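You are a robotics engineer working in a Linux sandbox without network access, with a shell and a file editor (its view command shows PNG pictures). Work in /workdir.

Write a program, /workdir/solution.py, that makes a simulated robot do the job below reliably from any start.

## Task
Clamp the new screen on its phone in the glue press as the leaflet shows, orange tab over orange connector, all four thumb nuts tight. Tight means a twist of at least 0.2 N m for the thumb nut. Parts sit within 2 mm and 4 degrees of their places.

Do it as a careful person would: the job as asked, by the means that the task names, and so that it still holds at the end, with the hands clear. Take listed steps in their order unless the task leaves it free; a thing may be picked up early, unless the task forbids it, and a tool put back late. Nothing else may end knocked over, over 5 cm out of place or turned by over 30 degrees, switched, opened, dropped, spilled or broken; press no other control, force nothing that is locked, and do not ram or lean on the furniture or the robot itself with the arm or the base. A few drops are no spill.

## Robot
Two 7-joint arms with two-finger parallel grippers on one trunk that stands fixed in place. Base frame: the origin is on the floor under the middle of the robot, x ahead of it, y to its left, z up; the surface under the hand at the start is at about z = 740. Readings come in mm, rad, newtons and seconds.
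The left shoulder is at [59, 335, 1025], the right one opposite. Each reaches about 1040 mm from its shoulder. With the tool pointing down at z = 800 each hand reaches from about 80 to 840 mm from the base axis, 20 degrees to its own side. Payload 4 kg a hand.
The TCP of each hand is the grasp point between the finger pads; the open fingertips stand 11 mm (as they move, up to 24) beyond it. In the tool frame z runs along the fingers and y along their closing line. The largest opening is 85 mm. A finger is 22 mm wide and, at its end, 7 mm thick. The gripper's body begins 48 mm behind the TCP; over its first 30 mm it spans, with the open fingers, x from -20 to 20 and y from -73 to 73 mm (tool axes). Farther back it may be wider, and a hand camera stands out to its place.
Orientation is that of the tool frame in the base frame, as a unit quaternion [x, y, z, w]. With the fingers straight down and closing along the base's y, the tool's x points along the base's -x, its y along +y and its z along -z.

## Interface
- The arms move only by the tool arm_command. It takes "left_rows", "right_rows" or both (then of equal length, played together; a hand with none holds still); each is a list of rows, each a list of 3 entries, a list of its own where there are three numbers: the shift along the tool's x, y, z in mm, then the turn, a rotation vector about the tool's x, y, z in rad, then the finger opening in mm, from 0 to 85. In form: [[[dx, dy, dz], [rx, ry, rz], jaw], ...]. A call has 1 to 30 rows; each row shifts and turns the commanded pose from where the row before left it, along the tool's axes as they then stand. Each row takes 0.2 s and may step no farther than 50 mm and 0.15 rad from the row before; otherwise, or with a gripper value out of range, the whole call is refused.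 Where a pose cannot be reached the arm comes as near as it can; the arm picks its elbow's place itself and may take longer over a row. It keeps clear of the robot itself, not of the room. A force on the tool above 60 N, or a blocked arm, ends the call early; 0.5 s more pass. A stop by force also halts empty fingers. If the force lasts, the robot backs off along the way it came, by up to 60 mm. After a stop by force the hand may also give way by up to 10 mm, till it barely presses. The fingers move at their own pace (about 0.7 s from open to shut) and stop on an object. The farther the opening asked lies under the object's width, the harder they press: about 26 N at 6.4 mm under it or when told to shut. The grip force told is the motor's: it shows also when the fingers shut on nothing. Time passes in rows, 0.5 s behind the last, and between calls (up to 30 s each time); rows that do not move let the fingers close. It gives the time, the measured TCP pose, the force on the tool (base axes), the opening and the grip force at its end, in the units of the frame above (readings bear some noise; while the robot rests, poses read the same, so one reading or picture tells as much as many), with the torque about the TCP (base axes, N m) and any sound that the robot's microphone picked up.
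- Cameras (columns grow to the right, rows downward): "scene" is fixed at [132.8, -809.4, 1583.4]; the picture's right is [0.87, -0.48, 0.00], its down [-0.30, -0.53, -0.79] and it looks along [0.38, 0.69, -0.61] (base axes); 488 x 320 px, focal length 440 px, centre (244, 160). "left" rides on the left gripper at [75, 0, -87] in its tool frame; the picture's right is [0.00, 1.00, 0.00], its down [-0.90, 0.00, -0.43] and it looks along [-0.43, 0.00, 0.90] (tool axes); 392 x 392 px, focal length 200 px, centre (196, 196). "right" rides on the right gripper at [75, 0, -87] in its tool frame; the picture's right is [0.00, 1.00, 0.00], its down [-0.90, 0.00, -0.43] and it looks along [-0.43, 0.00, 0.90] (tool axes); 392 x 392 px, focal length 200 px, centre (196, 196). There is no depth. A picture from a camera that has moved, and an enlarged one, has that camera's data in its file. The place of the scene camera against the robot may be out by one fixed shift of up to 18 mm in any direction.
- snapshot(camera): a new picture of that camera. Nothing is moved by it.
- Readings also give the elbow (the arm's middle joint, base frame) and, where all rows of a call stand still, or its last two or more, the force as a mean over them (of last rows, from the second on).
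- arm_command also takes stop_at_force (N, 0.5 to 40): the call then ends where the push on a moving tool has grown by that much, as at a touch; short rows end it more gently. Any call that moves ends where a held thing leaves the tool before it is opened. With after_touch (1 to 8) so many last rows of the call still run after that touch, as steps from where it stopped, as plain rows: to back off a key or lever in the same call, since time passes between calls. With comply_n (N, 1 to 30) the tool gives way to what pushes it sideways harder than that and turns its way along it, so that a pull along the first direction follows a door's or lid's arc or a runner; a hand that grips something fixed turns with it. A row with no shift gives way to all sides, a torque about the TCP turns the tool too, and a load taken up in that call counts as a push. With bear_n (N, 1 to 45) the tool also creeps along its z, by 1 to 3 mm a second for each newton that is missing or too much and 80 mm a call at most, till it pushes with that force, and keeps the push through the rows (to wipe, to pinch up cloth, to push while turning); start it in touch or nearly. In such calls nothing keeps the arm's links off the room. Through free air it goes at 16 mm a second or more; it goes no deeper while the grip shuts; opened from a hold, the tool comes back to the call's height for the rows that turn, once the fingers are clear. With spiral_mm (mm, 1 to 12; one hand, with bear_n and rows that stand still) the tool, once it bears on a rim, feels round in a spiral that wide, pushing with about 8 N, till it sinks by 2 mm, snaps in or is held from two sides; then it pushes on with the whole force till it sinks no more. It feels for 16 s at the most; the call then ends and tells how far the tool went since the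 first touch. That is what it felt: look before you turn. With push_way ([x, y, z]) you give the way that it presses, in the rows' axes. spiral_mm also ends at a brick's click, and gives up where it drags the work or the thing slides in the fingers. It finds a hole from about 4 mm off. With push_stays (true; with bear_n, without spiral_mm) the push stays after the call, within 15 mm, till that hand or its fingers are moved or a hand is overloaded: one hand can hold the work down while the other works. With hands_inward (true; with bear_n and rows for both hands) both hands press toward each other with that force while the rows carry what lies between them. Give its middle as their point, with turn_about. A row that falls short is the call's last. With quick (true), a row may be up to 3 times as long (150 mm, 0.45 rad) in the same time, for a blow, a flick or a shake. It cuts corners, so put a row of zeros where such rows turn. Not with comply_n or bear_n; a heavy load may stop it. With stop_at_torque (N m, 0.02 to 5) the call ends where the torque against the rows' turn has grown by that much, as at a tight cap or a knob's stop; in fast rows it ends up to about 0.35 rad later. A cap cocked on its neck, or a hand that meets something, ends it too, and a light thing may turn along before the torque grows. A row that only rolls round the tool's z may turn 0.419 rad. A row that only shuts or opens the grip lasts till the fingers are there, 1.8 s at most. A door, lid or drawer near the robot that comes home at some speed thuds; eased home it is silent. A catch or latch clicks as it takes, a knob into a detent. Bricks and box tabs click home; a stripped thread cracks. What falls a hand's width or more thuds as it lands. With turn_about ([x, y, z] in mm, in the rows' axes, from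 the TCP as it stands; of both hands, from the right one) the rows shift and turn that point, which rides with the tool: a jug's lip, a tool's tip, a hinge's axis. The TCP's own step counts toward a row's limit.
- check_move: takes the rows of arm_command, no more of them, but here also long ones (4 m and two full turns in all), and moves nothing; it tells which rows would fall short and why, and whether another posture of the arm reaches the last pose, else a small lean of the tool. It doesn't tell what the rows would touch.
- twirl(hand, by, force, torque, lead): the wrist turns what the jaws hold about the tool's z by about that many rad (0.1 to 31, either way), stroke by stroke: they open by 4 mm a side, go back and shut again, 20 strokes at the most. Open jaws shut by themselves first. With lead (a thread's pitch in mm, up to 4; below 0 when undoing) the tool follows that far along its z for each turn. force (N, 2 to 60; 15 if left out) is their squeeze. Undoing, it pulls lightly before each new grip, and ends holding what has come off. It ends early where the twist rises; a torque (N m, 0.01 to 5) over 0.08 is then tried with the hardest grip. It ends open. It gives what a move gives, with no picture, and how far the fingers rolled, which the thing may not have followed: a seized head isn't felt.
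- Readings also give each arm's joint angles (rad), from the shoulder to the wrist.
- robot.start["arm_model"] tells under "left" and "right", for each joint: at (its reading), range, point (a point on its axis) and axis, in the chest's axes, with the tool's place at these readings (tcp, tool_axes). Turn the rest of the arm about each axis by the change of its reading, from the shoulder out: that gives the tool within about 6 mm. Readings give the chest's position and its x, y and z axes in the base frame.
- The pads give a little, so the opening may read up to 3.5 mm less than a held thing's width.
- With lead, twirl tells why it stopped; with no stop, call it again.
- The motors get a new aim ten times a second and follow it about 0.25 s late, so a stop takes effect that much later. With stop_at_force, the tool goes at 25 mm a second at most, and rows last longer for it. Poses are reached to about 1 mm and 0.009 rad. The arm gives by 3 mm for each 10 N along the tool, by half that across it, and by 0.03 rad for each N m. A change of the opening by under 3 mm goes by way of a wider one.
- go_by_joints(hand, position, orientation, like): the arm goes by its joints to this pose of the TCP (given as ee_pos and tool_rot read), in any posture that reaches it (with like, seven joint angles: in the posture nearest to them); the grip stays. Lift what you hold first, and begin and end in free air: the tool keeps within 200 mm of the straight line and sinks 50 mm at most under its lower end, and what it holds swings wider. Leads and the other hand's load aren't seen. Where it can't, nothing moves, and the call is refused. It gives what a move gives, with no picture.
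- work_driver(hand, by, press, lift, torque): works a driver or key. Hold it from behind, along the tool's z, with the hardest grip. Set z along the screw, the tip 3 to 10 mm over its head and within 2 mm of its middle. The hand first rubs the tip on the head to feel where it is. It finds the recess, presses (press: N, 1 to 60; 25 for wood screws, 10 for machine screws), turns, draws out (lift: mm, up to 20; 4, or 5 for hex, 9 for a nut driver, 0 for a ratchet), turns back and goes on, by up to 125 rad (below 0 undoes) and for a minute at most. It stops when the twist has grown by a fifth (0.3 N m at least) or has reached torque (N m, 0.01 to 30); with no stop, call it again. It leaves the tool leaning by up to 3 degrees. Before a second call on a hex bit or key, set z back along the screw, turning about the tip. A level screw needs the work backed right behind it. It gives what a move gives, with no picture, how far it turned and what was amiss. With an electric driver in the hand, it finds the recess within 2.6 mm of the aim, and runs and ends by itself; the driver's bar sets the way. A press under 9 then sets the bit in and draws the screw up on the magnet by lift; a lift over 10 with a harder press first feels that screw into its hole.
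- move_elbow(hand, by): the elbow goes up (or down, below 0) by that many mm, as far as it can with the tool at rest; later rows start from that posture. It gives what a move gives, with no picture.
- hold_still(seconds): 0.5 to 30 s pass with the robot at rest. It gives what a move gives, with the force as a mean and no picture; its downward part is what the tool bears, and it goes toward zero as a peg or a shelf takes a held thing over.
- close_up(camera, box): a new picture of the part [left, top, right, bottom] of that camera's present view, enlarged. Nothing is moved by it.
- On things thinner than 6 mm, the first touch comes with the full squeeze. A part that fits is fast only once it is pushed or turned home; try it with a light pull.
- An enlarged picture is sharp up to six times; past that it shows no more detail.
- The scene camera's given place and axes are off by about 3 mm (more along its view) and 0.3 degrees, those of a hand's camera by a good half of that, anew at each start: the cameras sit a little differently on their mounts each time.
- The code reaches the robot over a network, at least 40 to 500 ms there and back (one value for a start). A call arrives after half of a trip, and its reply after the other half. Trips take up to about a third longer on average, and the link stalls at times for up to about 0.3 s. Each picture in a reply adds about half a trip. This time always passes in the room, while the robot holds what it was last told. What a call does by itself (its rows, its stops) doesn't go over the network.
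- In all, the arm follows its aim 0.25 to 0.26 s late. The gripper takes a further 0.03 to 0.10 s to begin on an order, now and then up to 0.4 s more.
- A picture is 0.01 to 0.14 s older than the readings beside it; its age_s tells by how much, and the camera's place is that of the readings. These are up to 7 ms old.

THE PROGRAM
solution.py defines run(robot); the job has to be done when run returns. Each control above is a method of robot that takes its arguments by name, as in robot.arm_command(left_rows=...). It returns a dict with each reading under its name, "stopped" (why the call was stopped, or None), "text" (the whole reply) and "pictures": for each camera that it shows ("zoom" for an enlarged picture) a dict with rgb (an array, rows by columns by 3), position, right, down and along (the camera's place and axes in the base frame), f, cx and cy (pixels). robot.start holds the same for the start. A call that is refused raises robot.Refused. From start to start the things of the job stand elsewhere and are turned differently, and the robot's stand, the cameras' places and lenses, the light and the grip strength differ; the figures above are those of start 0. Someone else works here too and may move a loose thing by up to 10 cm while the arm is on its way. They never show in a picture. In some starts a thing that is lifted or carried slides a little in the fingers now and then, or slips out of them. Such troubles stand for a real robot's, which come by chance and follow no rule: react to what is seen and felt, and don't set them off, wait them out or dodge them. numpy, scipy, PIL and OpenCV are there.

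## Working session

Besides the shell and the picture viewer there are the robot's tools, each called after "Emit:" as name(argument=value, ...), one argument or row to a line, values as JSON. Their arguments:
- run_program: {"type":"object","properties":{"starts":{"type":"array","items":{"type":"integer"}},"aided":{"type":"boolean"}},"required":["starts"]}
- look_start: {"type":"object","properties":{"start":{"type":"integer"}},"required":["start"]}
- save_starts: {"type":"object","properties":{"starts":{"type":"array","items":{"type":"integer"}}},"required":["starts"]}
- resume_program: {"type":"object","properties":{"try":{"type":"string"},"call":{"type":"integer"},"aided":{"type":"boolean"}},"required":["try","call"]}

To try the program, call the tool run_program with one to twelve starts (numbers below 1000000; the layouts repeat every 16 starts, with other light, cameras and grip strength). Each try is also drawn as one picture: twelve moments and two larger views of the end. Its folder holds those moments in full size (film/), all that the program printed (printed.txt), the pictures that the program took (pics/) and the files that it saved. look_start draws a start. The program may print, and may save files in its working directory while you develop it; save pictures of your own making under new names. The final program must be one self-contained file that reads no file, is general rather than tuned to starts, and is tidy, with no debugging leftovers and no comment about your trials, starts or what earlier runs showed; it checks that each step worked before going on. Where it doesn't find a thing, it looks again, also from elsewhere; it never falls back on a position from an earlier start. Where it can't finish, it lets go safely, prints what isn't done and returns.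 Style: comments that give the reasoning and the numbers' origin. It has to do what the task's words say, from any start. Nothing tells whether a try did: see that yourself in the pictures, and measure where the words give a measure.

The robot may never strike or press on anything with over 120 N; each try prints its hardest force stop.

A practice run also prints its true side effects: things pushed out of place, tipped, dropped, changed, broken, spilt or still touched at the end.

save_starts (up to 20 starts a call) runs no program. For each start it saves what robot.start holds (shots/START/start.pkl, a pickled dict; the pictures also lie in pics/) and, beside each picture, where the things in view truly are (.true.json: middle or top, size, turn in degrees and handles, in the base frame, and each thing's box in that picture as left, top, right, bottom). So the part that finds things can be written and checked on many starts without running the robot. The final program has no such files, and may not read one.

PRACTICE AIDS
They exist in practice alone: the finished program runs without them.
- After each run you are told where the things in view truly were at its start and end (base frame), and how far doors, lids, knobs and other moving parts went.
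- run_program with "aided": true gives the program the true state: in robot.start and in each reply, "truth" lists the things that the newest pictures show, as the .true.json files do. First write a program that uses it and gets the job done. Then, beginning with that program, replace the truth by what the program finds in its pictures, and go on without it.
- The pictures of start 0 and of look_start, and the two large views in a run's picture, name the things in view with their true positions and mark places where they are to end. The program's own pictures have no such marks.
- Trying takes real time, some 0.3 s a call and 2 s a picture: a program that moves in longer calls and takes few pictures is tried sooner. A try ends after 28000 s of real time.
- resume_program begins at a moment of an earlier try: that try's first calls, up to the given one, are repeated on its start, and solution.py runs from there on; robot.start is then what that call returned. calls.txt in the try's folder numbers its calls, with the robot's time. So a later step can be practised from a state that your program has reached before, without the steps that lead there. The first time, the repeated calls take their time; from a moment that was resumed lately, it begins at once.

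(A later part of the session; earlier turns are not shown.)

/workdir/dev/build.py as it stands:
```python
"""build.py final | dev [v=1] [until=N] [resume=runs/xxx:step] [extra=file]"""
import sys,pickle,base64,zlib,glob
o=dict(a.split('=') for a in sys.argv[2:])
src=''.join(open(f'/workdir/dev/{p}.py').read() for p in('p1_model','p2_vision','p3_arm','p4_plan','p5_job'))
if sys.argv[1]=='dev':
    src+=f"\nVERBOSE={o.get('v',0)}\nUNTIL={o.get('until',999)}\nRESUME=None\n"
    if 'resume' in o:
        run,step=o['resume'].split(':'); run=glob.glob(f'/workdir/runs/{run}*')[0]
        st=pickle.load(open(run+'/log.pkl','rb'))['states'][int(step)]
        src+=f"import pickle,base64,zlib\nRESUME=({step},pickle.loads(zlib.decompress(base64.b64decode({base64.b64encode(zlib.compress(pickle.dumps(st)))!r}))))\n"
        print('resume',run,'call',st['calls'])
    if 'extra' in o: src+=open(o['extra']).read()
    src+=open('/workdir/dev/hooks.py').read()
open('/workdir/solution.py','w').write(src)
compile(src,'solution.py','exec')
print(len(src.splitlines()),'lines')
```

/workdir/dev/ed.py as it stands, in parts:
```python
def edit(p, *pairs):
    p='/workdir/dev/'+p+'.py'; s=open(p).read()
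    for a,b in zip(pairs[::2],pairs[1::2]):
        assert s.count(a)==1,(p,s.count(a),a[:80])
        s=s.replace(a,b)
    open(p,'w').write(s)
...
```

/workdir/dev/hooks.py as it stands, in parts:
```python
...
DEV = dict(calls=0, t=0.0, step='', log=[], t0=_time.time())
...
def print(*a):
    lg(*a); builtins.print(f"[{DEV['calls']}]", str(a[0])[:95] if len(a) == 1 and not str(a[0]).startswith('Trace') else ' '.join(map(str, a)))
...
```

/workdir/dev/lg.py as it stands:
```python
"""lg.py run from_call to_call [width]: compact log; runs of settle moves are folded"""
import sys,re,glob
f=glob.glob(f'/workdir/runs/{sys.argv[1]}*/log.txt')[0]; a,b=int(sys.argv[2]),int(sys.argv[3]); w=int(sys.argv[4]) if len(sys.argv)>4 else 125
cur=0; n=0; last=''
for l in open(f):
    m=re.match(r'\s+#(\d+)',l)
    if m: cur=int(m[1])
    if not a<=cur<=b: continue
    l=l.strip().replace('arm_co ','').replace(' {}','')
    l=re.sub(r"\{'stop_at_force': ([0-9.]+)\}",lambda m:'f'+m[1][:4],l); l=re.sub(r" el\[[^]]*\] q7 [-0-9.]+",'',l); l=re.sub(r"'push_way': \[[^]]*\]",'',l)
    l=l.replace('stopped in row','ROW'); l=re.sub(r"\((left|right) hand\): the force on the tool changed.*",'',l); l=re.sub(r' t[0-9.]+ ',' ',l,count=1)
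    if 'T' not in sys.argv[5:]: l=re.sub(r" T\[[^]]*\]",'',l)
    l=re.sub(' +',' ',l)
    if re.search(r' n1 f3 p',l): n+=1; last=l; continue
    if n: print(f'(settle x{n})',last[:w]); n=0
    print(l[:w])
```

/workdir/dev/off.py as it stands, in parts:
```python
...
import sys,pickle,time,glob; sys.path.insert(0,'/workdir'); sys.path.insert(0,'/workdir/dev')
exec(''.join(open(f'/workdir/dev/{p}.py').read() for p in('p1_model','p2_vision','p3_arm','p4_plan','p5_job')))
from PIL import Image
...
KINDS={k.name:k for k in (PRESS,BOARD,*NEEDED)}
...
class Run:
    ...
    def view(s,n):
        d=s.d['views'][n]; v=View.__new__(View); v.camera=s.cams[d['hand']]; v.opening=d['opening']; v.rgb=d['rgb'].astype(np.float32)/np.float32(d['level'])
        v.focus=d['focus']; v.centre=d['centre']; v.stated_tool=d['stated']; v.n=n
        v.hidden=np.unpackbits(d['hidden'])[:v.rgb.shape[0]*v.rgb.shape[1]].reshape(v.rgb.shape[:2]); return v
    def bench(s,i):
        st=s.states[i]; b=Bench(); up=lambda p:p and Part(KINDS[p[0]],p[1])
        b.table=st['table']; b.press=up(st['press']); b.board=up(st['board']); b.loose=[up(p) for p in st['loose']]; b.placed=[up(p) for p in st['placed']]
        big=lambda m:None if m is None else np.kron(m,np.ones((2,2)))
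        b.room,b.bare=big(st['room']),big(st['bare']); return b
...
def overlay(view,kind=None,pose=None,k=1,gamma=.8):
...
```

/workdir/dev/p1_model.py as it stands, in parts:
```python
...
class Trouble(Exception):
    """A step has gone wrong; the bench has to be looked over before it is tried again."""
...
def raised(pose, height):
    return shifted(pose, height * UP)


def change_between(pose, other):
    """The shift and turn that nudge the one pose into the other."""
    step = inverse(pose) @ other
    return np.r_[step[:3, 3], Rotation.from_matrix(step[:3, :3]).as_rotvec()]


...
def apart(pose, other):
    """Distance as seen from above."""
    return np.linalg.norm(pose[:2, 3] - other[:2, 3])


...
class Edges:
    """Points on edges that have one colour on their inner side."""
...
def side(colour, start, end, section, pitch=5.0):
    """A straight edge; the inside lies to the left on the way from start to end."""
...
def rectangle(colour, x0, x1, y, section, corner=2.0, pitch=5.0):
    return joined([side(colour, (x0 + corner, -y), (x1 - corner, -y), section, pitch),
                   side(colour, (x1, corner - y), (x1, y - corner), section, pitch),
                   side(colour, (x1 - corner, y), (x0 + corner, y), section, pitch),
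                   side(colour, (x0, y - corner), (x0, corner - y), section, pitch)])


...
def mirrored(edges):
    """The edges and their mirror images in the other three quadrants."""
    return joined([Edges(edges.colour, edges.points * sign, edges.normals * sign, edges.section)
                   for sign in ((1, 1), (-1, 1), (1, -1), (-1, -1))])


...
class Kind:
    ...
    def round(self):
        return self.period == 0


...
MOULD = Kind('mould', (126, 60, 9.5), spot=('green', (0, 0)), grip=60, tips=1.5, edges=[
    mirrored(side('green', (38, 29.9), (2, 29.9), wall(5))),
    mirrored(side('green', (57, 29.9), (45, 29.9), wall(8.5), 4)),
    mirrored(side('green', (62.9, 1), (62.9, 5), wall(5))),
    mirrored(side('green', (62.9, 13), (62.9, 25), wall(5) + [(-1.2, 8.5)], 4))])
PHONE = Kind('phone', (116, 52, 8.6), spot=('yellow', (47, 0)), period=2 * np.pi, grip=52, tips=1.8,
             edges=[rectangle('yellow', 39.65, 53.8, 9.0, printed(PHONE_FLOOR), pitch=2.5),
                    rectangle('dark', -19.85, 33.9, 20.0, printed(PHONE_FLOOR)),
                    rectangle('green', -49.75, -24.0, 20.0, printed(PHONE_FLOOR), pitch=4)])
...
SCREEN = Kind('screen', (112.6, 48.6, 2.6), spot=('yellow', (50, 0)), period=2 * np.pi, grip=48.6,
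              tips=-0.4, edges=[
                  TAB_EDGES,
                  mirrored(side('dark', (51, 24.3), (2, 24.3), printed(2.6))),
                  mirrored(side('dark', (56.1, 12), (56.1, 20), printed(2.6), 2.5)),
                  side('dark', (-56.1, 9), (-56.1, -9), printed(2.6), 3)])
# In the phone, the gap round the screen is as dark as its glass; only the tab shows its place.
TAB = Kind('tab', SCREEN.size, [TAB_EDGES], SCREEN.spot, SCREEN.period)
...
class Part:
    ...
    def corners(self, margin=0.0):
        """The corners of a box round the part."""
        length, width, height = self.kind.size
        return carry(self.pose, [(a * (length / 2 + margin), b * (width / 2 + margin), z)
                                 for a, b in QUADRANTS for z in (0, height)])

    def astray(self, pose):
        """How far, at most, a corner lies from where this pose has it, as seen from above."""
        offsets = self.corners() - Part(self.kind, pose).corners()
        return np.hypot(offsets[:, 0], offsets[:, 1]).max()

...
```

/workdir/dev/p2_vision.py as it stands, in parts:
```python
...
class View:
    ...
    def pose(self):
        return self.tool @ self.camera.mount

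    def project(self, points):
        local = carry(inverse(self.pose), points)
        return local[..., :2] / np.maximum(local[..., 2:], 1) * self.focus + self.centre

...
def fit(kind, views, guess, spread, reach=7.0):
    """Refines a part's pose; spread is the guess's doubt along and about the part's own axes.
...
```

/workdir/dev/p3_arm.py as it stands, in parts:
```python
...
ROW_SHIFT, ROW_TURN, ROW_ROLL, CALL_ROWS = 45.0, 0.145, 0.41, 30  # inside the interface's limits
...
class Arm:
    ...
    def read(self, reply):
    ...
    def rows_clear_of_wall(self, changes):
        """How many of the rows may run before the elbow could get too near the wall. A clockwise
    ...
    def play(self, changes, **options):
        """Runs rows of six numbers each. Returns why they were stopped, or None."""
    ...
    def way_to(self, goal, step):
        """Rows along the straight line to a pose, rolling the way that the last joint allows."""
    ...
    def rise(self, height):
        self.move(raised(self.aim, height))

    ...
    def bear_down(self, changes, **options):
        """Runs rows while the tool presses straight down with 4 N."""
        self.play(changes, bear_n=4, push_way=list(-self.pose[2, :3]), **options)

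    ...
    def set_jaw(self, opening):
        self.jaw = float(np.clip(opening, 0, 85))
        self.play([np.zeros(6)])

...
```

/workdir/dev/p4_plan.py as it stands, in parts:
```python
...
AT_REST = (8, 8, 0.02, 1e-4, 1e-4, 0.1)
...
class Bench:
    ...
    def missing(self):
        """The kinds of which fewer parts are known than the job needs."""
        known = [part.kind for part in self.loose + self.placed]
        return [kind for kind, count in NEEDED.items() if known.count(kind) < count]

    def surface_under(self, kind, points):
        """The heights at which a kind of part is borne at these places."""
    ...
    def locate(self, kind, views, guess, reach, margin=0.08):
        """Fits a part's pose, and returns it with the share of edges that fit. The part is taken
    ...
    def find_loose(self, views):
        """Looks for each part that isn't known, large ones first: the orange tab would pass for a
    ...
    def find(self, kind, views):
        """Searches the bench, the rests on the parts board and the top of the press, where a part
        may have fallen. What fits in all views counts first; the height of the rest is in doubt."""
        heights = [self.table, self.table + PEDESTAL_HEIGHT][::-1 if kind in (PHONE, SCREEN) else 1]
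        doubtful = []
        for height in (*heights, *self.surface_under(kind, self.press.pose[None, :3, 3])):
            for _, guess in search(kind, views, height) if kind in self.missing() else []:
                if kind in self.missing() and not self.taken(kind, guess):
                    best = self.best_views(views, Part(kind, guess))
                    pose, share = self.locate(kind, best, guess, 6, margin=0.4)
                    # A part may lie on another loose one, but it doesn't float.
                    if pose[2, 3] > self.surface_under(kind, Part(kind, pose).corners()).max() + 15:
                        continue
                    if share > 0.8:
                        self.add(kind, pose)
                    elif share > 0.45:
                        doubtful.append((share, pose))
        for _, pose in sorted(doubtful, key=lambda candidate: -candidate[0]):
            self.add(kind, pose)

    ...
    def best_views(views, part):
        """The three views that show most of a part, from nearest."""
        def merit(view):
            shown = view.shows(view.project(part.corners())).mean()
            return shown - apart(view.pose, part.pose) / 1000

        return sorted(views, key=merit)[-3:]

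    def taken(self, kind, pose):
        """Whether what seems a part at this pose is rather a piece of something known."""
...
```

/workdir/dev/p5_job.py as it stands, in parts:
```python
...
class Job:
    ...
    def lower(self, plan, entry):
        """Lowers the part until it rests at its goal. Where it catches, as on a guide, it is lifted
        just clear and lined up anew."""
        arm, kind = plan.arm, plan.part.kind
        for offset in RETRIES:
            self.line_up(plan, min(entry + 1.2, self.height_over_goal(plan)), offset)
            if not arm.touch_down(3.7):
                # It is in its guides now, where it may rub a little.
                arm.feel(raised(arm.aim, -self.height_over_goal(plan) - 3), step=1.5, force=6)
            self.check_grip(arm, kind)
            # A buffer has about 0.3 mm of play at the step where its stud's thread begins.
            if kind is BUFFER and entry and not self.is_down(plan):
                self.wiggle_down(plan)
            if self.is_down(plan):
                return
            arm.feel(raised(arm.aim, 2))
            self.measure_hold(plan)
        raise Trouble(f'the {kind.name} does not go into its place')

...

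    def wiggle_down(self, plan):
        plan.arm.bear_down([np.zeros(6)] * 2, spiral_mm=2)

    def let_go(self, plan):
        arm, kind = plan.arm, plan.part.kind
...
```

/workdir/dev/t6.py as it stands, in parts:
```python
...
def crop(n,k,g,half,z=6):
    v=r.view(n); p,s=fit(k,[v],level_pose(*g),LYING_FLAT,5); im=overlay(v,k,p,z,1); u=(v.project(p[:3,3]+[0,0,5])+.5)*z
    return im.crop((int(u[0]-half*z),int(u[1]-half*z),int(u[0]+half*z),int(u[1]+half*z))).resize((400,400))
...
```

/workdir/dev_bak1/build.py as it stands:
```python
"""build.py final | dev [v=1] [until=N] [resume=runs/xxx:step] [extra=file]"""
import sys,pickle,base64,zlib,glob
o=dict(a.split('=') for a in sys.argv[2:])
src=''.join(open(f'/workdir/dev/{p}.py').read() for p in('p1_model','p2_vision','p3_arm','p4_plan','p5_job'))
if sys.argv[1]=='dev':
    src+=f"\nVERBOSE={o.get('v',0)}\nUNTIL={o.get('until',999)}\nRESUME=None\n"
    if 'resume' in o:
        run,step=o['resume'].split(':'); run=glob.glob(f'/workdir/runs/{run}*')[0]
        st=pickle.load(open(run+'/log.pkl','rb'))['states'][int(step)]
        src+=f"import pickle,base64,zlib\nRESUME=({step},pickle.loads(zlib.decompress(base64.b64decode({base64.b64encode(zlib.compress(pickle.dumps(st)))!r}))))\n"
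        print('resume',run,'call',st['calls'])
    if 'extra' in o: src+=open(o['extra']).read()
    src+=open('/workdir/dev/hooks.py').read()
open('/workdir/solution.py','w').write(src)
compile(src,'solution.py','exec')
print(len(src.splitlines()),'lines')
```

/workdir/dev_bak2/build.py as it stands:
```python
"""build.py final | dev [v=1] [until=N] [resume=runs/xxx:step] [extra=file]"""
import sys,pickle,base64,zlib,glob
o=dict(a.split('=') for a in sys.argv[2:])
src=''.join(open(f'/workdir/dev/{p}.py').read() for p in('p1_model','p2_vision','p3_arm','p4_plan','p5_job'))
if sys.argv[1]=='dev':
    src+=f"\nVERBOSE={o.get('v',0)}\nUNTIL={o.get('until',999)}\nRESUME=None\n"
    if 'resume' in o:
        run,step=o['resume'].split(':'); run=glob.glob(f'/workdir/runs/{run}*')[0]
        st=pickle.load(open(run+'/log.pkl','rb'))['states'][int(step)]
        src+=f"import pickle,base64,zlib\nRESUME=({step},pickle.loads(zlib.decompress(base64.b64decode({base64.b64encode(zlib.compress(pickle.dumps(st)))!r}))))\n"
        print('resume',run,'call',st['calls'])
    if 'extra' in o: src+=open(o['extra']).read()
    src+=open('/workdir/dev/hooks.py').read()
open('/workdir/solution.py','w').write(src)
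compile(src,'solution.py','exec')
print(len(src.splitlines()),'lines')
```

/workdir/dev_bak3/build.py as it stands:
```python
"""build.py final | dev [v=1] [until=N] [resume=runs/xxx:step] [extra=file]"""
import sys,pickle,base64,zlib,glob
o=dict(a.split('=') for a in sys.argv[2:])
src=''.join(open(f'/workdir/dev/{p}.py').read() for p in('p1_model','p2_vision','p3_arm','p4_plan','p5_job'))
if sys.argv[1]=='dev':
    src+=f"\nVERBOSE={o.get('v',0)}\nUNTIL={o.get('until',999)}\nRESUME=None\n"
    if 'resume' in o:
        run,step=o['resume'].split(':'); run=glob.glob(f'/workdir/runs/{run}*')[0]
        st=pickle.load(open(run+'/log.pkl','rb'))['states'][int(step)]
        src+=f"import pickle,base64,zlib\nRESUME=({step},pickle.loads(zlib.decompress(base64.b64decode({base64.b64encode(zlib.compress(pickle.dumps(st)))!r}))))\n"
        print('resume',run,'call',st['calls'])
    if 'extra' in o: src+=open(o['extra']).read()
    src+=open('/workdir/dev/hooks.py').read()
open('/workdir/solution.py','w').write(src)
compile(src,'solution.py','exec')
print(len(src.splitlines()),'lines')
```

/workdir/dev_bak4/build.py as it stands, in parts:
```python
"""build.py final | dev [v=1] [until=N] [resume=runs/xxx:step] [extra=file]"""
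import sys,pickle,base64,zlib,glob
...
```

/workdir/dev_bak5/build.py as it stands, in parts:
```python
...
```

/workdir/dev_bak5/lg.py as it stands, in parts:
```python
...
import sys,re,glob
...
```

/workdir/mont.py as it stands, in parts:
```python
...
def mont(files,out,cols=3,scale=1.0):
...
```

View /workdir/pics/m1.png

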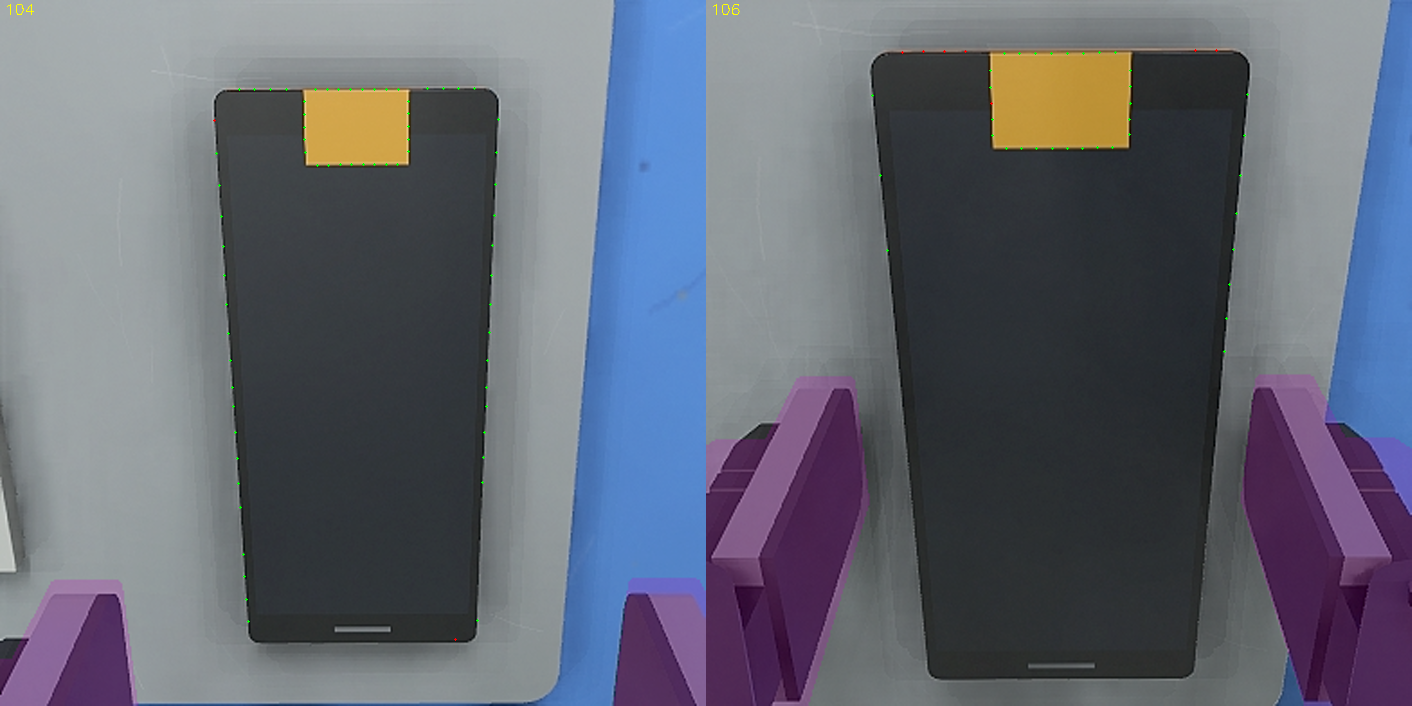

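```bash
cd /workdir; cat > dev/t17.py <<'E'
exec(open('/workdir/dev/off.py').read().split("if __name__")[0])
import copy
def alt(k):
    k2=copy.copy(k); k2.edges=[Edges('shaded' if e.colour=='dark' else e.colour,e.points,e.normals,e.section) for e in k.edges]; return k2
res={}
for dname in sorted(glob.glob('/workdir/runs/01[78]_*')):
    name=dname.split('/')[-1]; r=Run(name)
    for l in r.log:
        if l['kind'] in('screen','phone') and len(l['views'])<3:
            k=KINDS[l['kind']]; vs=[r.view(n) for n in l['views']]
            p0,s0=fit(k,vs,l['guess'],l['spread'],l['reach']); p1,s1=fit(alt(k),vs,l['guess'],l['spread'],l['reach'])
            key=(l['kind'],tuple(l['spread']),l['reach'])
            res.setdefault(key,[]).append((s0,s1,Part(k,p0).astray(p1),p1[2,3]-p0[2,3],name[-2:],l['views'][-1]))
for key,v in res.items():
    a=np.array([x[:4] for x in v]); print(key,len(v),'share',np.percentile(a[:,0],[0,10,50]),'->',np.percentile(a[:,1],[0,10,50]),'diff',np.percentile(a[:,2],[50,90,100]),[ (x[4],x[5],round(x[0],2),round(x[1],2),round(x[2],1)) for x in v if x[2]>.5 or x[1]<x[0]-.1][:6])
E
python3 dev/t17.py | sed 's/np.float64//g'
```

```text
('phone', (8, 8, 0.02, 0.0001, 0.0001, 0.1), 8) 23 share [0.52 1.   1.  ] -> [0.58 1.   1.  ] diff [0.   0.   1.27] [('35', 111, (0.52), (0.58), (1.3))]
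('phone', (8, 8, 0.02, 0.0001, 0.0001, 0.1), 2.5) 23 share [0.49 0.95 1.  ] -> [0.5 1.  1. ] diff [0.   0.02 0.96] [('35', 114, (0.49), (0.5), (1.0))]
('phone', (0.3, 0.3, 0.3, 0.003, 0.003, 0.003), 1.5) 23 share [0.87 0.99 1.  ] -> [1. 1. 1.] diff [0.   0.01 0.03] []
('phone', (3, 0.7, 1.5, 0.005, 0.05, 0.01), 4) 68 share [0.79 0.85 0.97] -> [1. 1. 1.] diff [0.01 0.02 0.04] []
('phone', (2, 2, 0.7, 0.01, 0.01, 0.03), 3) 22 share [1. 1. 1.] -> [1. 1. 1.] diff [0. 0. 0.] []
('screen', (8, 8, 0.02, 0.0001, 0.0001, 0.1), 8) 24 share [0.66 0.72 0.84] -> [0.83 0.95 1.  ] diff [0.02 0.08 0.17] []
('screen', (8, 8, 0.02, 0.0001, 0.0001, 0.1), 2.5) 24 share [0.61 0.65 0.81] -> [0.83 0.95 1.  ] diff [0.05 0.24 0.34] []
('screen', (8, 8, 5, 0.1, 0.1, 0.1), 2.5) 21 share [0.61 0.69 0.8 ] -> [0.8  0.81 1.  ] diff [0.07 0.45 1.94] [('52', 139, (0.62), (1.0), (1.9)), ('61', 111, (0.72), (0.87), (0.7))]
('screen', (0.3, 0.3, 0.3, 0.003, 0.003, 0.003), 1.5) 24 share [0.54 0.58 0.79] -> [0.81 1.   1.  ] diff [0.05 0.11 0.23] []
('phone', (8, 8, 0.02, 0.0001, 0.0001, 0.1), 3) 22 share [1. 1. 1.] -> [1. 1. 1.] diff [0. 0. 0.] []
('screen', (3, 0.7, 1.5, 0.005, 0.05, 0.01), 4) 44 share [0.88 0.92 0.95] -> [0.88 0.94 0.98] diff [0.01 0.09 0.2 ] []
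('screen', (5, 5, 0.1, 0.001, 0.001, 0.06), 8) 43 share [0.39 0.6  0.72] -> [0.6  0.63 0.76] diff [0.92 2.59 4.75] [('32', 320, (0.7), (0.61), (0.9)), ('33', 230, (0.84), (0.88), (0.5)), ('33', 337, (0.75), (0.6), (0.8)), ('35', 241, (0.73), (0.73), (1.0)), ('36', 154, (0.85), (0.63), (1.3)), ('37', 181, (0.75), (0.71), (1.1))]
('phone', (8, 8, 5, 0.1, 0.1, 0.1), 8) 1 share [1. 1. 1.] -> [1. 1. 1.] diff [0. 0. 0.] []
('phone', (8, 8, 5, 0.1, 0.1, 0.1), 2.5) 1 share [1. 1. 1.] -> [1. 1. 1.] diff [0. 0. 0.] []
('screen', (8, 8, 5, 0.1, 0.1, 0.1), 8) 16 share [0.71 0.79 0.87] -> [1. 1. 1.] diff [0.6  1.73 2.9 ] [('35', 137, (0.93), (1.0), (0.6)), ('36', 83, (0.8), (1.0), (2.9)), ('39', 84, (0.87), (1.0), (0.6)), ('46', 69, (0.84), (1.0), (0.8)), ('49', 144, (0.81), (1.0), (1.7)), ('52', 119, (0.71), (1.0), (1.7))]
```

```bash
cd /workdir; cat > dev/t18.py <<'E'
exec(open('/workdir/dev/off.py').read().split("if __name__")[0])
import copy
def alt(k):
    k2=copy.copy(k); k2.edges=[Edges('shaded' if e.colour=='dark' else e.colour,e.points,e.normals,e.section) for e in k.edges]; return k2
for dname in sorted(glob.glob('/workdir/runs/01[78]_*')):
    name=dname.split('/')[-1]; r=Run(name); b=r.bench(4); goal=[p for p in b.placed if p.kind is SCREEN][0].pose
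    for l in r.log:
        if l['kind']=='screen' and tuple(l['spread'])[:2]==(5,5):
            vs=[r.view(n) for n in l['views']]; o=[]
            for k in (SCREEN,alt(SCREEN),TAB):
                p,s=fit(k,vs,l['guess'],l['spread'],l['reach']); t=fit(TAB,vs,p,(1,1,.1,1e-3,1e-3,.01),3)[1]
                o.append(f'{Part(SCREEN,p).astray(goal):5.1f} tab {t:.2f}')
            print(name[-2:],l['views'][0],'|'.join(o))
E
python3 dev/t18.py | paste - - | column -t -s$'\t'
```

```text
bash: column: command not found
```

```bash
cd /workdir; python3 dev/t18.py | paste - - 
```

```text
32 124   7.2 tab 1.00|  7.1 tab 1.00|  7.1 tab 1.00	32 190   3.5 tab 1.00|  3.5 tab 1.00|  3.5 tab 1.00
32 247   1.1 tab 1.00|  1.0 tab 1.00|  1.1 tab 1.00	32 320   1.3 tab 1.00|  2.2 tab 1.00|  1.3 tab 1.00
33 170   3.1 tab 1.00|  3.1 tab 1.00|  3.0 tab 1.00	33 230   1.4 tab 0.92|  1.4 tab 0.96|  1.2 tab 0.96
33 337   0.9 tab 1.00|  1.6 tab 1.00|  1.0 tab 1.00	35 174  10.2 tab 1.00| 10.2 tab 1.00| 10.1 tab 1.00
35 241   1.1 tab 1.00|  1.5 tab 1.00| 10.3 tab 0.00	36 104   3.0 tab 1.00|  3.1 tab 1.00|  2.7 tab 1.00
36 154   0.4 tab 1.00|  1.3 tab 1.00|  0.8 tab 1.00	37 118   3.0 tab 1.00|  3.0 tab 1.00|  2.7 tab 1.00
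37 181   1.0 tab 1.00|  1.6 tab 0.69|  1.5 tab 0.69	38 113   0.3 tab 1.00|  1.2 tab 1.00|  1.0 tab 1.00
38 210   1.5 tab 1.00|  0.5 tab 1.00|  0.8 tab 1.00	39 111   3.1 tab 1.00|  0.9 tab 1.00|  1.2 tab 1.00
39 214   2.8 tab 0.88|  1.6 tab 0.88|  0.7 tab 0.88	39 293   3.1 tab 1.00|  1.8 tab 1.00|  1.3 tab 1.00
39 389   3.1 tab 1.00|  1.6 tab 1.00|  1.0 tab 1.00	39 448   3.1 tab 0.81|  1.6 tab 0.85|  0.7 tab 0.85
39 532   2.7 tab 0.77|  1.8 tab 0.69|  1.9 tab 0.69	39 597   2.4 tab 1.00|  1.8 tab 0.96|  1.0 tab 0.96
40 95   2.2 tab 1.00|  2.0 tab 1.00|  2.0 tab 1.00	40 160   1.5 tab 0.96|  1.1 tab 0.88|  0.8 tab 0.96
43 96   1.9 tab 0.96|  1.9 tab 0.96|  1.9 tab 0.96	43 154   1.4 tab 1.00|  1.3 tab 1.00|  1.4 tab 1.00
44 109   2.1 tab 0.96|  2.1 tab 0.96|  1.8 tab 0.96	44 180   1.4 tab 1.00|  1.0 tab 1.00|  0.8 tab 1.00
45 137   1.2 tab 1.00|  1.4 tab 1.00|  0.7 tab 1.00	46 99   1.8 tab 1.00|  0.9 tab 1.00|  0.5 tab 1.00
47 141   0.9 tab 1.00|  0.9 tab 1.00|  0.6 tab 1.00	47 217   1.1 tab 1.00|  1.2 tab 0.96|  1.0 tab 0.96
49 191   1.3 tab 1.00|  1.0 tab 1.00|  0.8 tab 1.00	50 116   0.4 tab 1.00|  0.4 tab 1.00|  0.4 tab 1.00
52 175   1.7 tab 1.00|  1.1 tab 1.00|  1.0 tab 1.00	52 234   2.5 tab 0.88|  2.4 tab 0.88|  1.6 tab 0.88
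53 115   1.3 tab 0.85|  0.9 tab 0.81|  0.4 tab 0.81	54 122   1.0 tab 0.96|  1.7 tab 0.92|  2.3 tab 0.69
55 165   4.1 tab 1.00|  0.7 tab 1.00|  0.7 tab 1.00	57 130   1.4 tab 1.00|  1.5 tab 1.00|  1.2 tab 1.00
57 215   0.4 tab 0.85|  1.1 tab 0.85|  0.4 tab 0.85	58 194   0.8 tab 1.00|  0.8 tab 1.00|  0.7 tab 1.00
61 158   1.9 tab 1.00|  1.2 tab 1.00|  0.5 tab 1.00	
```

```bash
cd /workdir; python3 dev/lg.py 018_start49 30 52 140; grep -n "#5[2-9] \|#6[0-8] " runs/018_start49/log.txt | cut -c1-150 | sed 's/arm_co//' | head -8; python3 dev/lg.py 018_start49 68 101 130 | grep -v "v\[[0-9]*, [0-9]*, " | grep "fit\|plan\|->"
```

```text
#30 l n2 p[621.9 150.4 861.6] w70.9 g0.0 F[-0.3 -0.2 -0.2]
#31 l n7 p[702.4 377.9 860.4] w70.9 g0.1 F[0.2 0.2 0.5]
fit mould v[32] [701.96 378.73 745.66] yaw 98.28 tilt [ 0. -0.] share 1.00 moved [ 0.6 -0.03 0. ]
plan mould [701.96 378.73] left cost -1.03 lean 0 hold [ 0. 0. 20.32] rolls 1.64 1.88
#33 l n17 f6.0 p[702.6 377.6 778.2] w70.9 g0.1 F[0.3 1. 0.4]
fit mould v[32, 34] [701.96 378.54 745.67] yaw 98.26 tilt [ 0. -0.] share 0.91 moved [-0.19 0.02 0.01]
fit mould v[32, 34] [701.96 378.32 746.22] yaw 98.32 tilt [ 0.02 -0.28] share 1.00 moved [-0.41 0.05 0.56]
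fit mould v[34] [701.97 378.28 746.28] yaw 98.32 tilt [ 0.03 -0.27] share 1.00 moved [-0.04 -0. 0.06]
#35 l n5 f4 p[702.9 378.1 766.3] w70.9 g0.1 F[-0.2 0.2 -0.1]
(settle x1) #36 l n1 f3 p[702.7 377.9 766.6] w70.9 g0.1 F[-0.4 -0.4 0.4]
#37 l n1 p[702.7 377.7 766.8] w59.8 g21.3 F[ 0.4 -0.2 1.2]
#38 l n2 p[701.5 378.6 835.7] w59.8 g21.4 F[-0.1 -0.1 -0.5]
#39 l n6 p[625.4 150. 836.9] w59.8 g21.1 F[ 0.7 0.4 -0.4]
fit mould v[40] [625.25 149.95 816.39] yaw 89.97 tilt [-0.01 0.08] share 1.00 moved [-0.19 -0.41 0.07]
#41 l n12 f6.0 p[625.7 149.5 779. ] w59.8 g20.7 F[-0.7 -0.2 -0.3]
fit mould v[42] [625.57 149.92 758.48] yaw 90.01 tilt [0.01 0.07] share 1.00 moved [-0.03 0.02 0.17]
#43 l n1 f6.0 p[626. 149.3 776.9] w59.8 g21.4 F[-0.2 0.1 -1.1]
118:    #52 t113.2  l n1 {'stop_at_force': 3} p[628.4 149.6 779.1] w51.2 g1.2 F[ 3.9 -0.3 -0.1] T[ 0.01 -0.03 -0.01] el[ 403.  284. 1266.] q7 1.
119:    #53 t113.9  l n1 {'stop_at_force': 3} p[628.4 149.6 779.1] w51.2 g2.0 F[ 3.3 -0.3  0.4] T[ 0.01 -0.05 -0.01] el[ 403.  284. 1266.] q7 1.
120:    #54 t114.7  l n1 {'stop_at_force': 3} p[628.4 149.6 779.1] w51.2 g1.4 F[2.9 0.3 0.7] T[-0.01 -0.08 -0.03] el[ 403.  284. 1266.] q7 1.035
121:    #55 t115.4  l n1 {'stop_at_force': 3} p[628.4 149.6 779.1] w51.2 g1.4 F[ 3.8 -0.2  0.9] T[ 0.01 -0.07 -0.02] el[ 401.  284. 1268.] q7 1.
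122:    #56 t116.2  l n1 {'stop_at_force': 3} p[628.4 149.6 779. ] w51.2 g1.9 F[ 3.9 -0.6  0.4] T[-0.05 -0.06 -0.05] el[ 401.  284. 1268.] q7 1.
123:    #57 t116.9  l n1 {'stop_at_force': 3} p[628.4 149.7 779. ] w51.2 g1.0 F[ 3.2 -1.5  1.3] T[-0.02 -0.03 -0.02] el[ 401.  284. 1268.] q7 1.
124:    #58 t117.7  l n1 {'stop_at_force': 3} p[628.4 149.7 779. ] w51.6 g1.7 F[ 4.1 -0.5  0. ] T[ 0.01 -0.07 -0.01] el[ 401.  284. 1268.] q7 1.
125:    #59 t118.4  l n1 {'stop_at_force': 3} p[628.4 149.7 779. ] w51.6 g1.8 F[3.7 0.4 0. ] T[-0.03 -0.06 -0.04] el[ 401.  284. 1268.] q7 1.035
plan mould [625.01 149.48] left cost -0.57 lean 0 hold [-0. 0. 20.32] rolls 5.02 5.02
fit mould v[83] [625.29 149.7 751.96] yaw 90.10 tilt [0. 0.] share 0.99 moved [ 0.22 -0.28 -0. ]
plan mould [625.29 149.7 ] left cost -0.60 lean 0 hold [-0. 0. 20.32] rolls 5.02 5.02
fit mould v[83, 85] [625.19 149.52 751.97] yaw 90.10 tilt [0. 0.] share 0.96 moved [-0.18 0.1 0. ]
fit mould v[85] [625.06 149.39 752.19] yaw 90.13 tilt [0.01 0.03] share 0.92 moved [-0.13 0.13 0.22]
fit mould v[90] [626.23 150.07 815.05] yaw 90.04 tilt [-0.05 0.21] share 0.98 moved [ 0.22 -0.51 0.31]
fit mould v[92] [624.5 150.12 758.38] yaw 90.04 tilt [-0.02 0.16] share 1.00 moved [0.04 0.04 0.08]
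fit mould v[101] [625.32 149.34 752.19] yaw 90.05 tilt [ 0.05 -0.01] share 0.91 moved [-0.67 -0.25 0.23]
-> mould [0.67 0.25 0.23] [625.32 149.34 752.19] yaw 90.05 tilt [ 0.05 -0.01]
plan phone [582.03 382.55] left cost -0.70 lean 0 hold [-0. 0. 22.32] rolls 1.63 1.88
```

```bash
cd /workdir; cat > /tmp/e2.py <<'E'
import sys; sys.path.insert(0,'/workdir/dev'); from ed import *
edit('p1_model', "rectangle('dark', -19.85, 33.9, 20.0", "rectangle('shaded', -19.85, 33.9, 20.0",
"mirrored(side('dark', (51, 24.3)", "mirrored(side('shaded', (51, 24.3)",
"mirrored(side('dark', (56.1, 12)", "mirrored(side('shaded', (56.1, 12)",
"side('dark', (-56.1, 9)", "side('shaded', (-56.1, 9)")
edit('p4_plan', """                    # A part may lie on another loose one, but it doesn't float.
                    if pose[2, 3] > self.surface_under(kind, Part(kind, pose).corners()).max() + 15:
                        continue
""","""                    # A small part may lie on another loose one, but it doesn't float.
                    if kind.round and pose[2, 3] > self.surface_under(kind, pose[None, :3, 3]) + 15:
                        continue
""")
edit('p5_job', """                self.wiggle_down(plan)
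""","""                arm.bear_down([np.zeros(6)] * 2, spiral_mm=2)
""", '''    def wiggle_down(self, plan):
        plan.arm.bear_down([np.zeros(6)] * 2, spiral_mm=2)

''','')
E
python3 /tmp/e2.py
cat > dev/t19.py <<'E'
exec(open('/workdir/dev/off.py').read().split("if __name__")[0])
import json
NAMES={'phone mould':'mould','open phone':'phone','replacement screen':'screen'}
def one(dname):
    name=dname.split('/')[-1]; s=int(name.split('start')[1]); r=Run(name)
    tr=json.load(open(f'/workdir/shots/{s%16}/pics/000_scene.true.json'))['things']
    ns=[l['views'] for l in r.log if l['kind']=='press'][0]
    b=r.bench(1); old=b.loose; b.loose=[]; b.room=None; b.board=None; t=time.time()
    b.find_loose([r.view(n) for n in ns])
    d=[min([apart(p.pose,q.pose) for q in old if q.kind is p.kind] or [99]) for p in b.loose]
    return f"{name} {len(old)} -> {len(b.loose)} missing {[k.name for k in b.missing()]} far {[(p.kind.name,round(x,1),p.pose[:3,3]) for p,x in zip(b.loose,d) if x>1.5]} {time.time()-t:.0f}s"
from multiprocessing import Pool
with Pool(2) as p:
    for o in p.imap(one,sorted(glob.glob('/workdir/runs/01[78]_*'))): print(o,flush=True)
E
OMP_NUM_THREADS=1 python3 dev/t19.py | sed 's/np.float64//g'
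```

```text
Still running in the background as job /tmp/bash_jobs.1000/f1836ba82d16 (pid 6130).
```

```bash
sleep 20; cat /tmp/bash_jobs.1000/f1836ba82d16/stdout /tmp/bash_jobs.1000/f1836ba82d16/stderr; ps aux | grep t19 | head; uptime
```

```text
agent     6165  0.0  0.0   4320  2628 ?        S    00:26   0:00 grep t19
 00:26:36 up  6:51,  0 users,  load average: 2.49, 2.19, 1.48
```

```bash
cat /tmp/bash_jobs.1000/f1836ba82d16/stdout /tmp/bash_jobs.1000/f1836ba82d16/stderr
```

```text
017_start32 13 -> 13 missing [] far [] 35s
017_start33 13 -> 13 missing [] far [] 103s
017_start35 13 -> 13 missing [] far [] 23s
017_start36 13 -> 13 missing [] far [] 88s
017_start37 13 -> 13 missing [] far [] 20s
017_start38 13 -> 13 missing [] far [] 43s
017_start39 13 -> 13 missing [] far [('phone', (2.0), array([651.98, 347.19, 752.54]))] 96s
017_start40 13 -> 13 missing [] far [] 79s
017_start43 13 -> 13 missing [] far [] 74s
017_start44 13 -> 13 missing [] far [('mould', (1.5), array([721.95, 374.18, 745.64]))] 88s
017_start45 13 -> 13 missing [] far [] 73s
017_start46 13 -> 13 missing [] far [('phone', (2.2), array([602.67, 307.46, 752.51]))] 80s
018_start47 13 -> 13 missing [] far [] 34s
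018_start49 13 -> 13 missing [] far [] 90s
018_start50 13 -> 13 missing [] far [] 29s
018_start52 13 -> 13 missing [] far [] 83s
018_start53 13 -> 13 missing [] far [] 27s
018_start54 13 -> 13 missing [] far [] 21s
018_start55 13 -> 13 missing [] far [] 18s
018_start57 13 -> 13 missing [] far [] 52s
018_start58 13 -> 13 missing [] far [] 9s
018_start61 13 -> 13 missing [] far [] 53s
```

```bash
cd /workdir; cat > dev/t20.py <<'E'
exec(open('/workdir/dev/off.py').read().split("if __name__")[0])
_s=search
def search(kind,views,z):
    t=time.time(); r=_s(kind,views,z); print(kind.name,round(z),len(r),[round(float(s),2) for s,_ in r[:6]],f'{time.time()-t:.1f}s'); return r
r=Run('017_start33'); ns=[l['views'] for l in r.log if l['kind']=='press'][0]
b=r.bench(1); b.loose=[]; b.room=None; b.board=None; t=time.time()
b.find_loose([r.view(n) for n in ns]); print(time.time()-t)
E
OMP_NUM_THREADS=1 python3 dev/t20.py
```

```text
parts board 740 3 [0.78, 0.58, 0.34] 1.5s
mould 740 3 [1.0, 0.41, 0.38] 0.5s
mould 752 3 [1.0, 0.39, 0.38] 0.5s
mould 752 3 [1.0, 0.39, 0.38] 0.5s
phone 752 3 [0.92, 0.31, 0.31] 1.0s
screen 752 16 [0.92, 0.52, 0.5, 0.44, 0.41, 0.34] 1.1s
screen 740 16 [0.79, 0.65, 0.49, 0.48, 0.42, 0.39] 1.0s
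screen 752 16 [0.92, 0.52, 0.5, 0.41, 0.38, 0.35] 0.8s
pressure pad 740 3 [1.0, 0.5, 0.47] 0.4s
press plate 740 8 [0.89, 0.48, 0.47, 0.44, 0.43, 0.4] 1.4s
rubber buffer 740 9 [1.0, 1.0, 1.0, 1.0, 0.94, 0.84] 0.3s
rubber buffer 752 9 [1.0, 1.0, 1.0, 1.0, 0.95, 0.84] 0.4s
rubber buffer 752 9 [1.0, 1.0, 1.0, 1.0, 0.95, 0.84] 0.3s
thumb nut 740 15 [1.0, 1.0, 1.0, 1.0, 0.84, 0.59] 0.7s
49.18880033493042
```

```bash
cd /workdir; cat > dev/t21.py <<'E'
exec(open('/workdir/dev/off.py').read().split("if __name__")[0])
def one(name):
    r=Run(name); ns=[l['views'] for l in r.log if l['kind']=='press'][0]; vs=[r.view(n) for n in ns]
    b=r.bench(1); out=[]
    for kind in (PHONE,SCREEN):
        true=[p for p in b.loose if p.kind is kind][0]; keep=b.loose; b.loose=[p for p in keep if p.kind in (MOULD,PHONE) and p is not true]
        res=[]
        for sc,g in search(kind,vs,752.6):
            if b.taken(kind,g): continue
            p,s=b.locate(kind,b.best_views(vs,Part(kind,g)),g,6,margin=.4); res.append((apart(p,true.pose)<8,round(float(sc),2),round(float(s),2),p[:2,3].round()))
        b.loose=keep
        out.append(f"{kind.name} true {[x[1:3] for x in res if x[0]]} false {sorted([x[1:] for x in res if not x[0]],key=lambda x:-x[1])[:2]}")
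    return name[-2:]+' '+' | '.join(out)
from multiprocessing import Pool
with Pool(2) as p:
    for o in p.imap(one,['017_start33','017_start36','017_start39','017_start44','017_start46','018_start49','018_start52','018_start61']): print(o,flush=True)
E
OMP_NUM_THREADS=1 python3 dev/t21.py
```

```text
33 phone true [(0.92, 0.82)] false [(0.31, 0.26, array([491., 365.])), (0.31, 0.18, array([ 824., -337.]))] | screen true [(0.92, 0.75)] false [(0.34, 0.5, array([ 873., -409.])), (0.5, 0.37, array([ 788., -358.]))]
36 phone true [(0.87, 0.81)] false [(0.35, 0.36, array([619., 164.])), (0.34, 0.24, array([678.,   0.]))] | screen true [(0.8, 0.73)] false [(0.39, 0.3, array([751.,  26.])), (0.49, 0.27, array([551., 144.]))]
39 phone true [(0.83, 0.81)] false [(0.33, 0.13, array([712., 170.]))] | screen true [(0.86, 0.66)] false [(0.37, 0.3, array([ 836., -405.])), (0.33, 0.27, array([612.,   7.]))]
44 phone true [(0.72, 0.82)] false [(0.35, 0.15, array([541., 269.]))] | screen true [(0.82, 0.6)] false [(0.31, 0.35, array([ 761., -400.])), (0.35, 0.28, array([609., 244.]))]
46 phone true [(0.72, 0.77)] false [(0.32, 0.27, array([ 439., -370.])), (0.34, 0.18, array([511., 293.]))] | screen true [(0.79, 0.74)] false [(0.4, 0.21, array([471.,  31.])), (0.46, 0.19, array([403., 103.]))]
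49 phone true [(0.95, 0.79)] false [(0.32, 0.23, array([ 794., -337.])), (0.3, 0.2, array([ 861., -401.]))] | screen true [(0.89, 0.55)] false [(0.44, 0.31, array([ 734., -353.])), (0.33, 0.27, array([508., 272.]))]
52 phone true [(0.78, 0.72)] false [(0.36, 0.38, array([619., 163.])), (0.4, 0.28, array([507., 224.]))] | screen true [(0.78, 0.74)] false [(0.42, 0.3, array([633., 166.])), (0.53, 0.28, array([550., 141.]))]
61 phone true [(0.81, 0.79)] false [(0.32, 0.26, array([413., 318.])), (0.32, 0.2, array([ 493., -244.]))] | screen true [(0.86, 0.72)] false [(0.34, 0.26, array([407., 224.])), (0.34, 0.24, array([ 536., -218.]))]
```

```bash
cd /workdir; for s in 017_start33 017_start36 017_start39 017_start44 017_start46 018_start49 018_start52 018_start61; do echo $s $(grep -m1 "fit phone v\[[0-9]*, [0-9]*, " runs/$s/log.txt | grep -o "share [0-9.]*") $(grep -m1 "fit screen v\[[0-9]*, [0-9]*, " runs/$s/log.txt | grep -o "share [0-9.]*"); done
cat > dev/t22.py <<'E'
exec(open('/workdir/dev/off.py').read().split("if __name__")[0])
r=Run('018_start49'); l=[l for l in r.log if l['kind']=='screen'][0]; vs=[r.view(n) for n in l['views']]
p,s=fit(SCREEN,vs,l['guess'],AT_REST,6); print(s)
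ims=[]
for v in vs:
    print(v.n,fit(SCREEN,[v],p,AT_REST,3)[1],change_between(p,fit(SCREEN,[v],p,AT_REST,3)[0])[:2], v.focus)
    im=overlay(v,SCREEN,p,4); c=(v.project(p[:3,3])*4).astype(int); ims.append(im.crop((c[0]-240,c[1]-240,c[0]+240,c[1]+240)))
mont(ims,'/workdir/pics/m1.png',3,1)
E
python3 dev/t22.py
```

```text
017_start33 share 0.82 share 0.67
017_start36 share 0.82 share 0.68
017_start39 share 0.81 share 0.61
017_start44 share 0.82 share 0.60
017_start46 share 0.77 share 0.69
018_start49 share 0.79 share 0.63
018_start52 share 0.73 share 0.66
018_start61 share 0.77 share 0.63
0.7415730337078652
7 0.0 [0. 0.] 356.5
5 0.0 [0. 0.] 356.5
4 0.7415730337078652 [-0.  0.] 356.5
```

View /workdir/pics/m1.png

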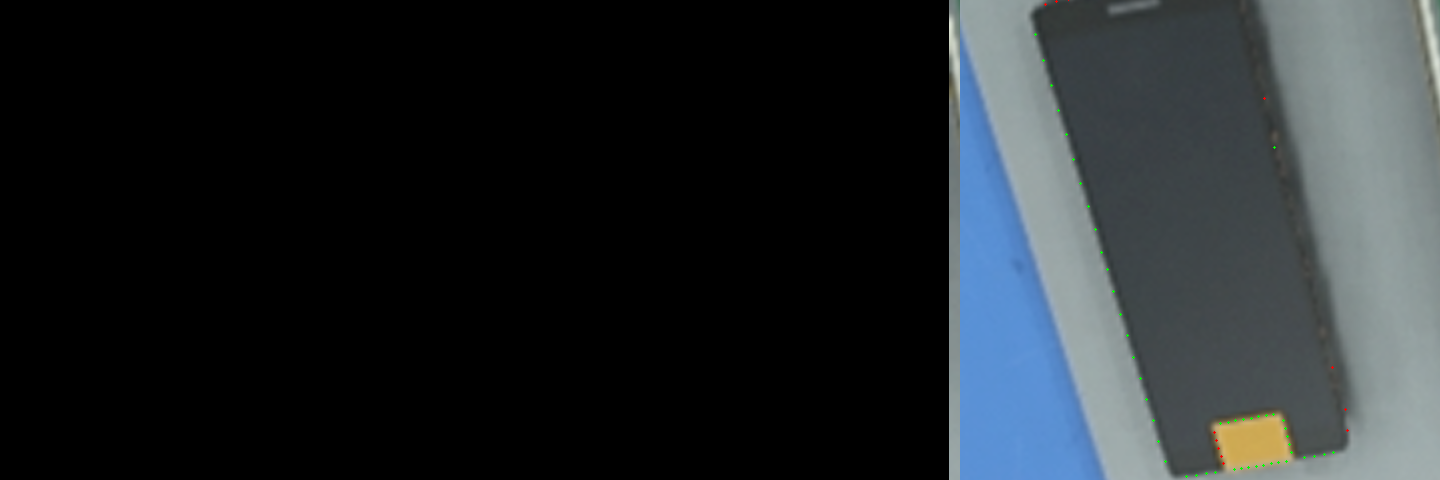

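```bash
cd /workdir; cat > dev/x6.py <<'E'

# ---- experiment: parts are let fall on their way, to exercise the recovery
X6 = dict(rng=None, seen={})
_bring = Job.bring_over
def bring_over(self, plan, entry):
    arm, kind = plan.arm, plan.part.kind
    if X6['rng'] is None: X6['rng'] = np.random.default_rng(int(abs(self.bench.press.pose[0, 3]) * 1000))
    rng = X6['rng']; key = DEV['step']
    first = key not in X6['seen']; X6['seen'][key] = 1
    if not first or rng.random() > (0.3 if kind.round else 0.5): return _bring(self, plan, entry)
    goal = plan.goal @ plan.hold; height = self.bench.top + plan.hold[2, 3] + 14
    arm.rise(max(height - arm.pose[2, 3], 1))
    rows = arm.way_to(raised(goal, max(height - goal[2, 3], 0)), ROW_SHIFT)
    if rng.random() < 0.25 or arm.rows_clear_of_wall(rows) < len(rows):
        arm.play(rows); arm.set_jaw(kind.grip + 6); where = 'over goal'
    else:
        k = rng.integers(len(rows)); arm.play(rows[:max(k - 8, 0)]); part = rows[max(k - 8, 0):k + 3]; k -= max(k - 8, 0)
        rep = self.robot.arm_command(**{arm.name + '_rows': [[c[:3].tolist(), c[3:].tolist(), arm.jaw if i < k else kind.grip + 6] for i, c in enumerate(part)]})
        arm.read(rep); arm.aim = arm.pose; arm.jaw = kind.grip + 6; where = f'near {arm.pose[:2, 3].round()}'
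    self.carrying = None
    raise Trouble(f'DROP {where}')
Job.bring_over = bring_over
E
python3 dev/build.py dev v=1 until=14 extra=dev/x6.py
```

```text
1991 lines
```

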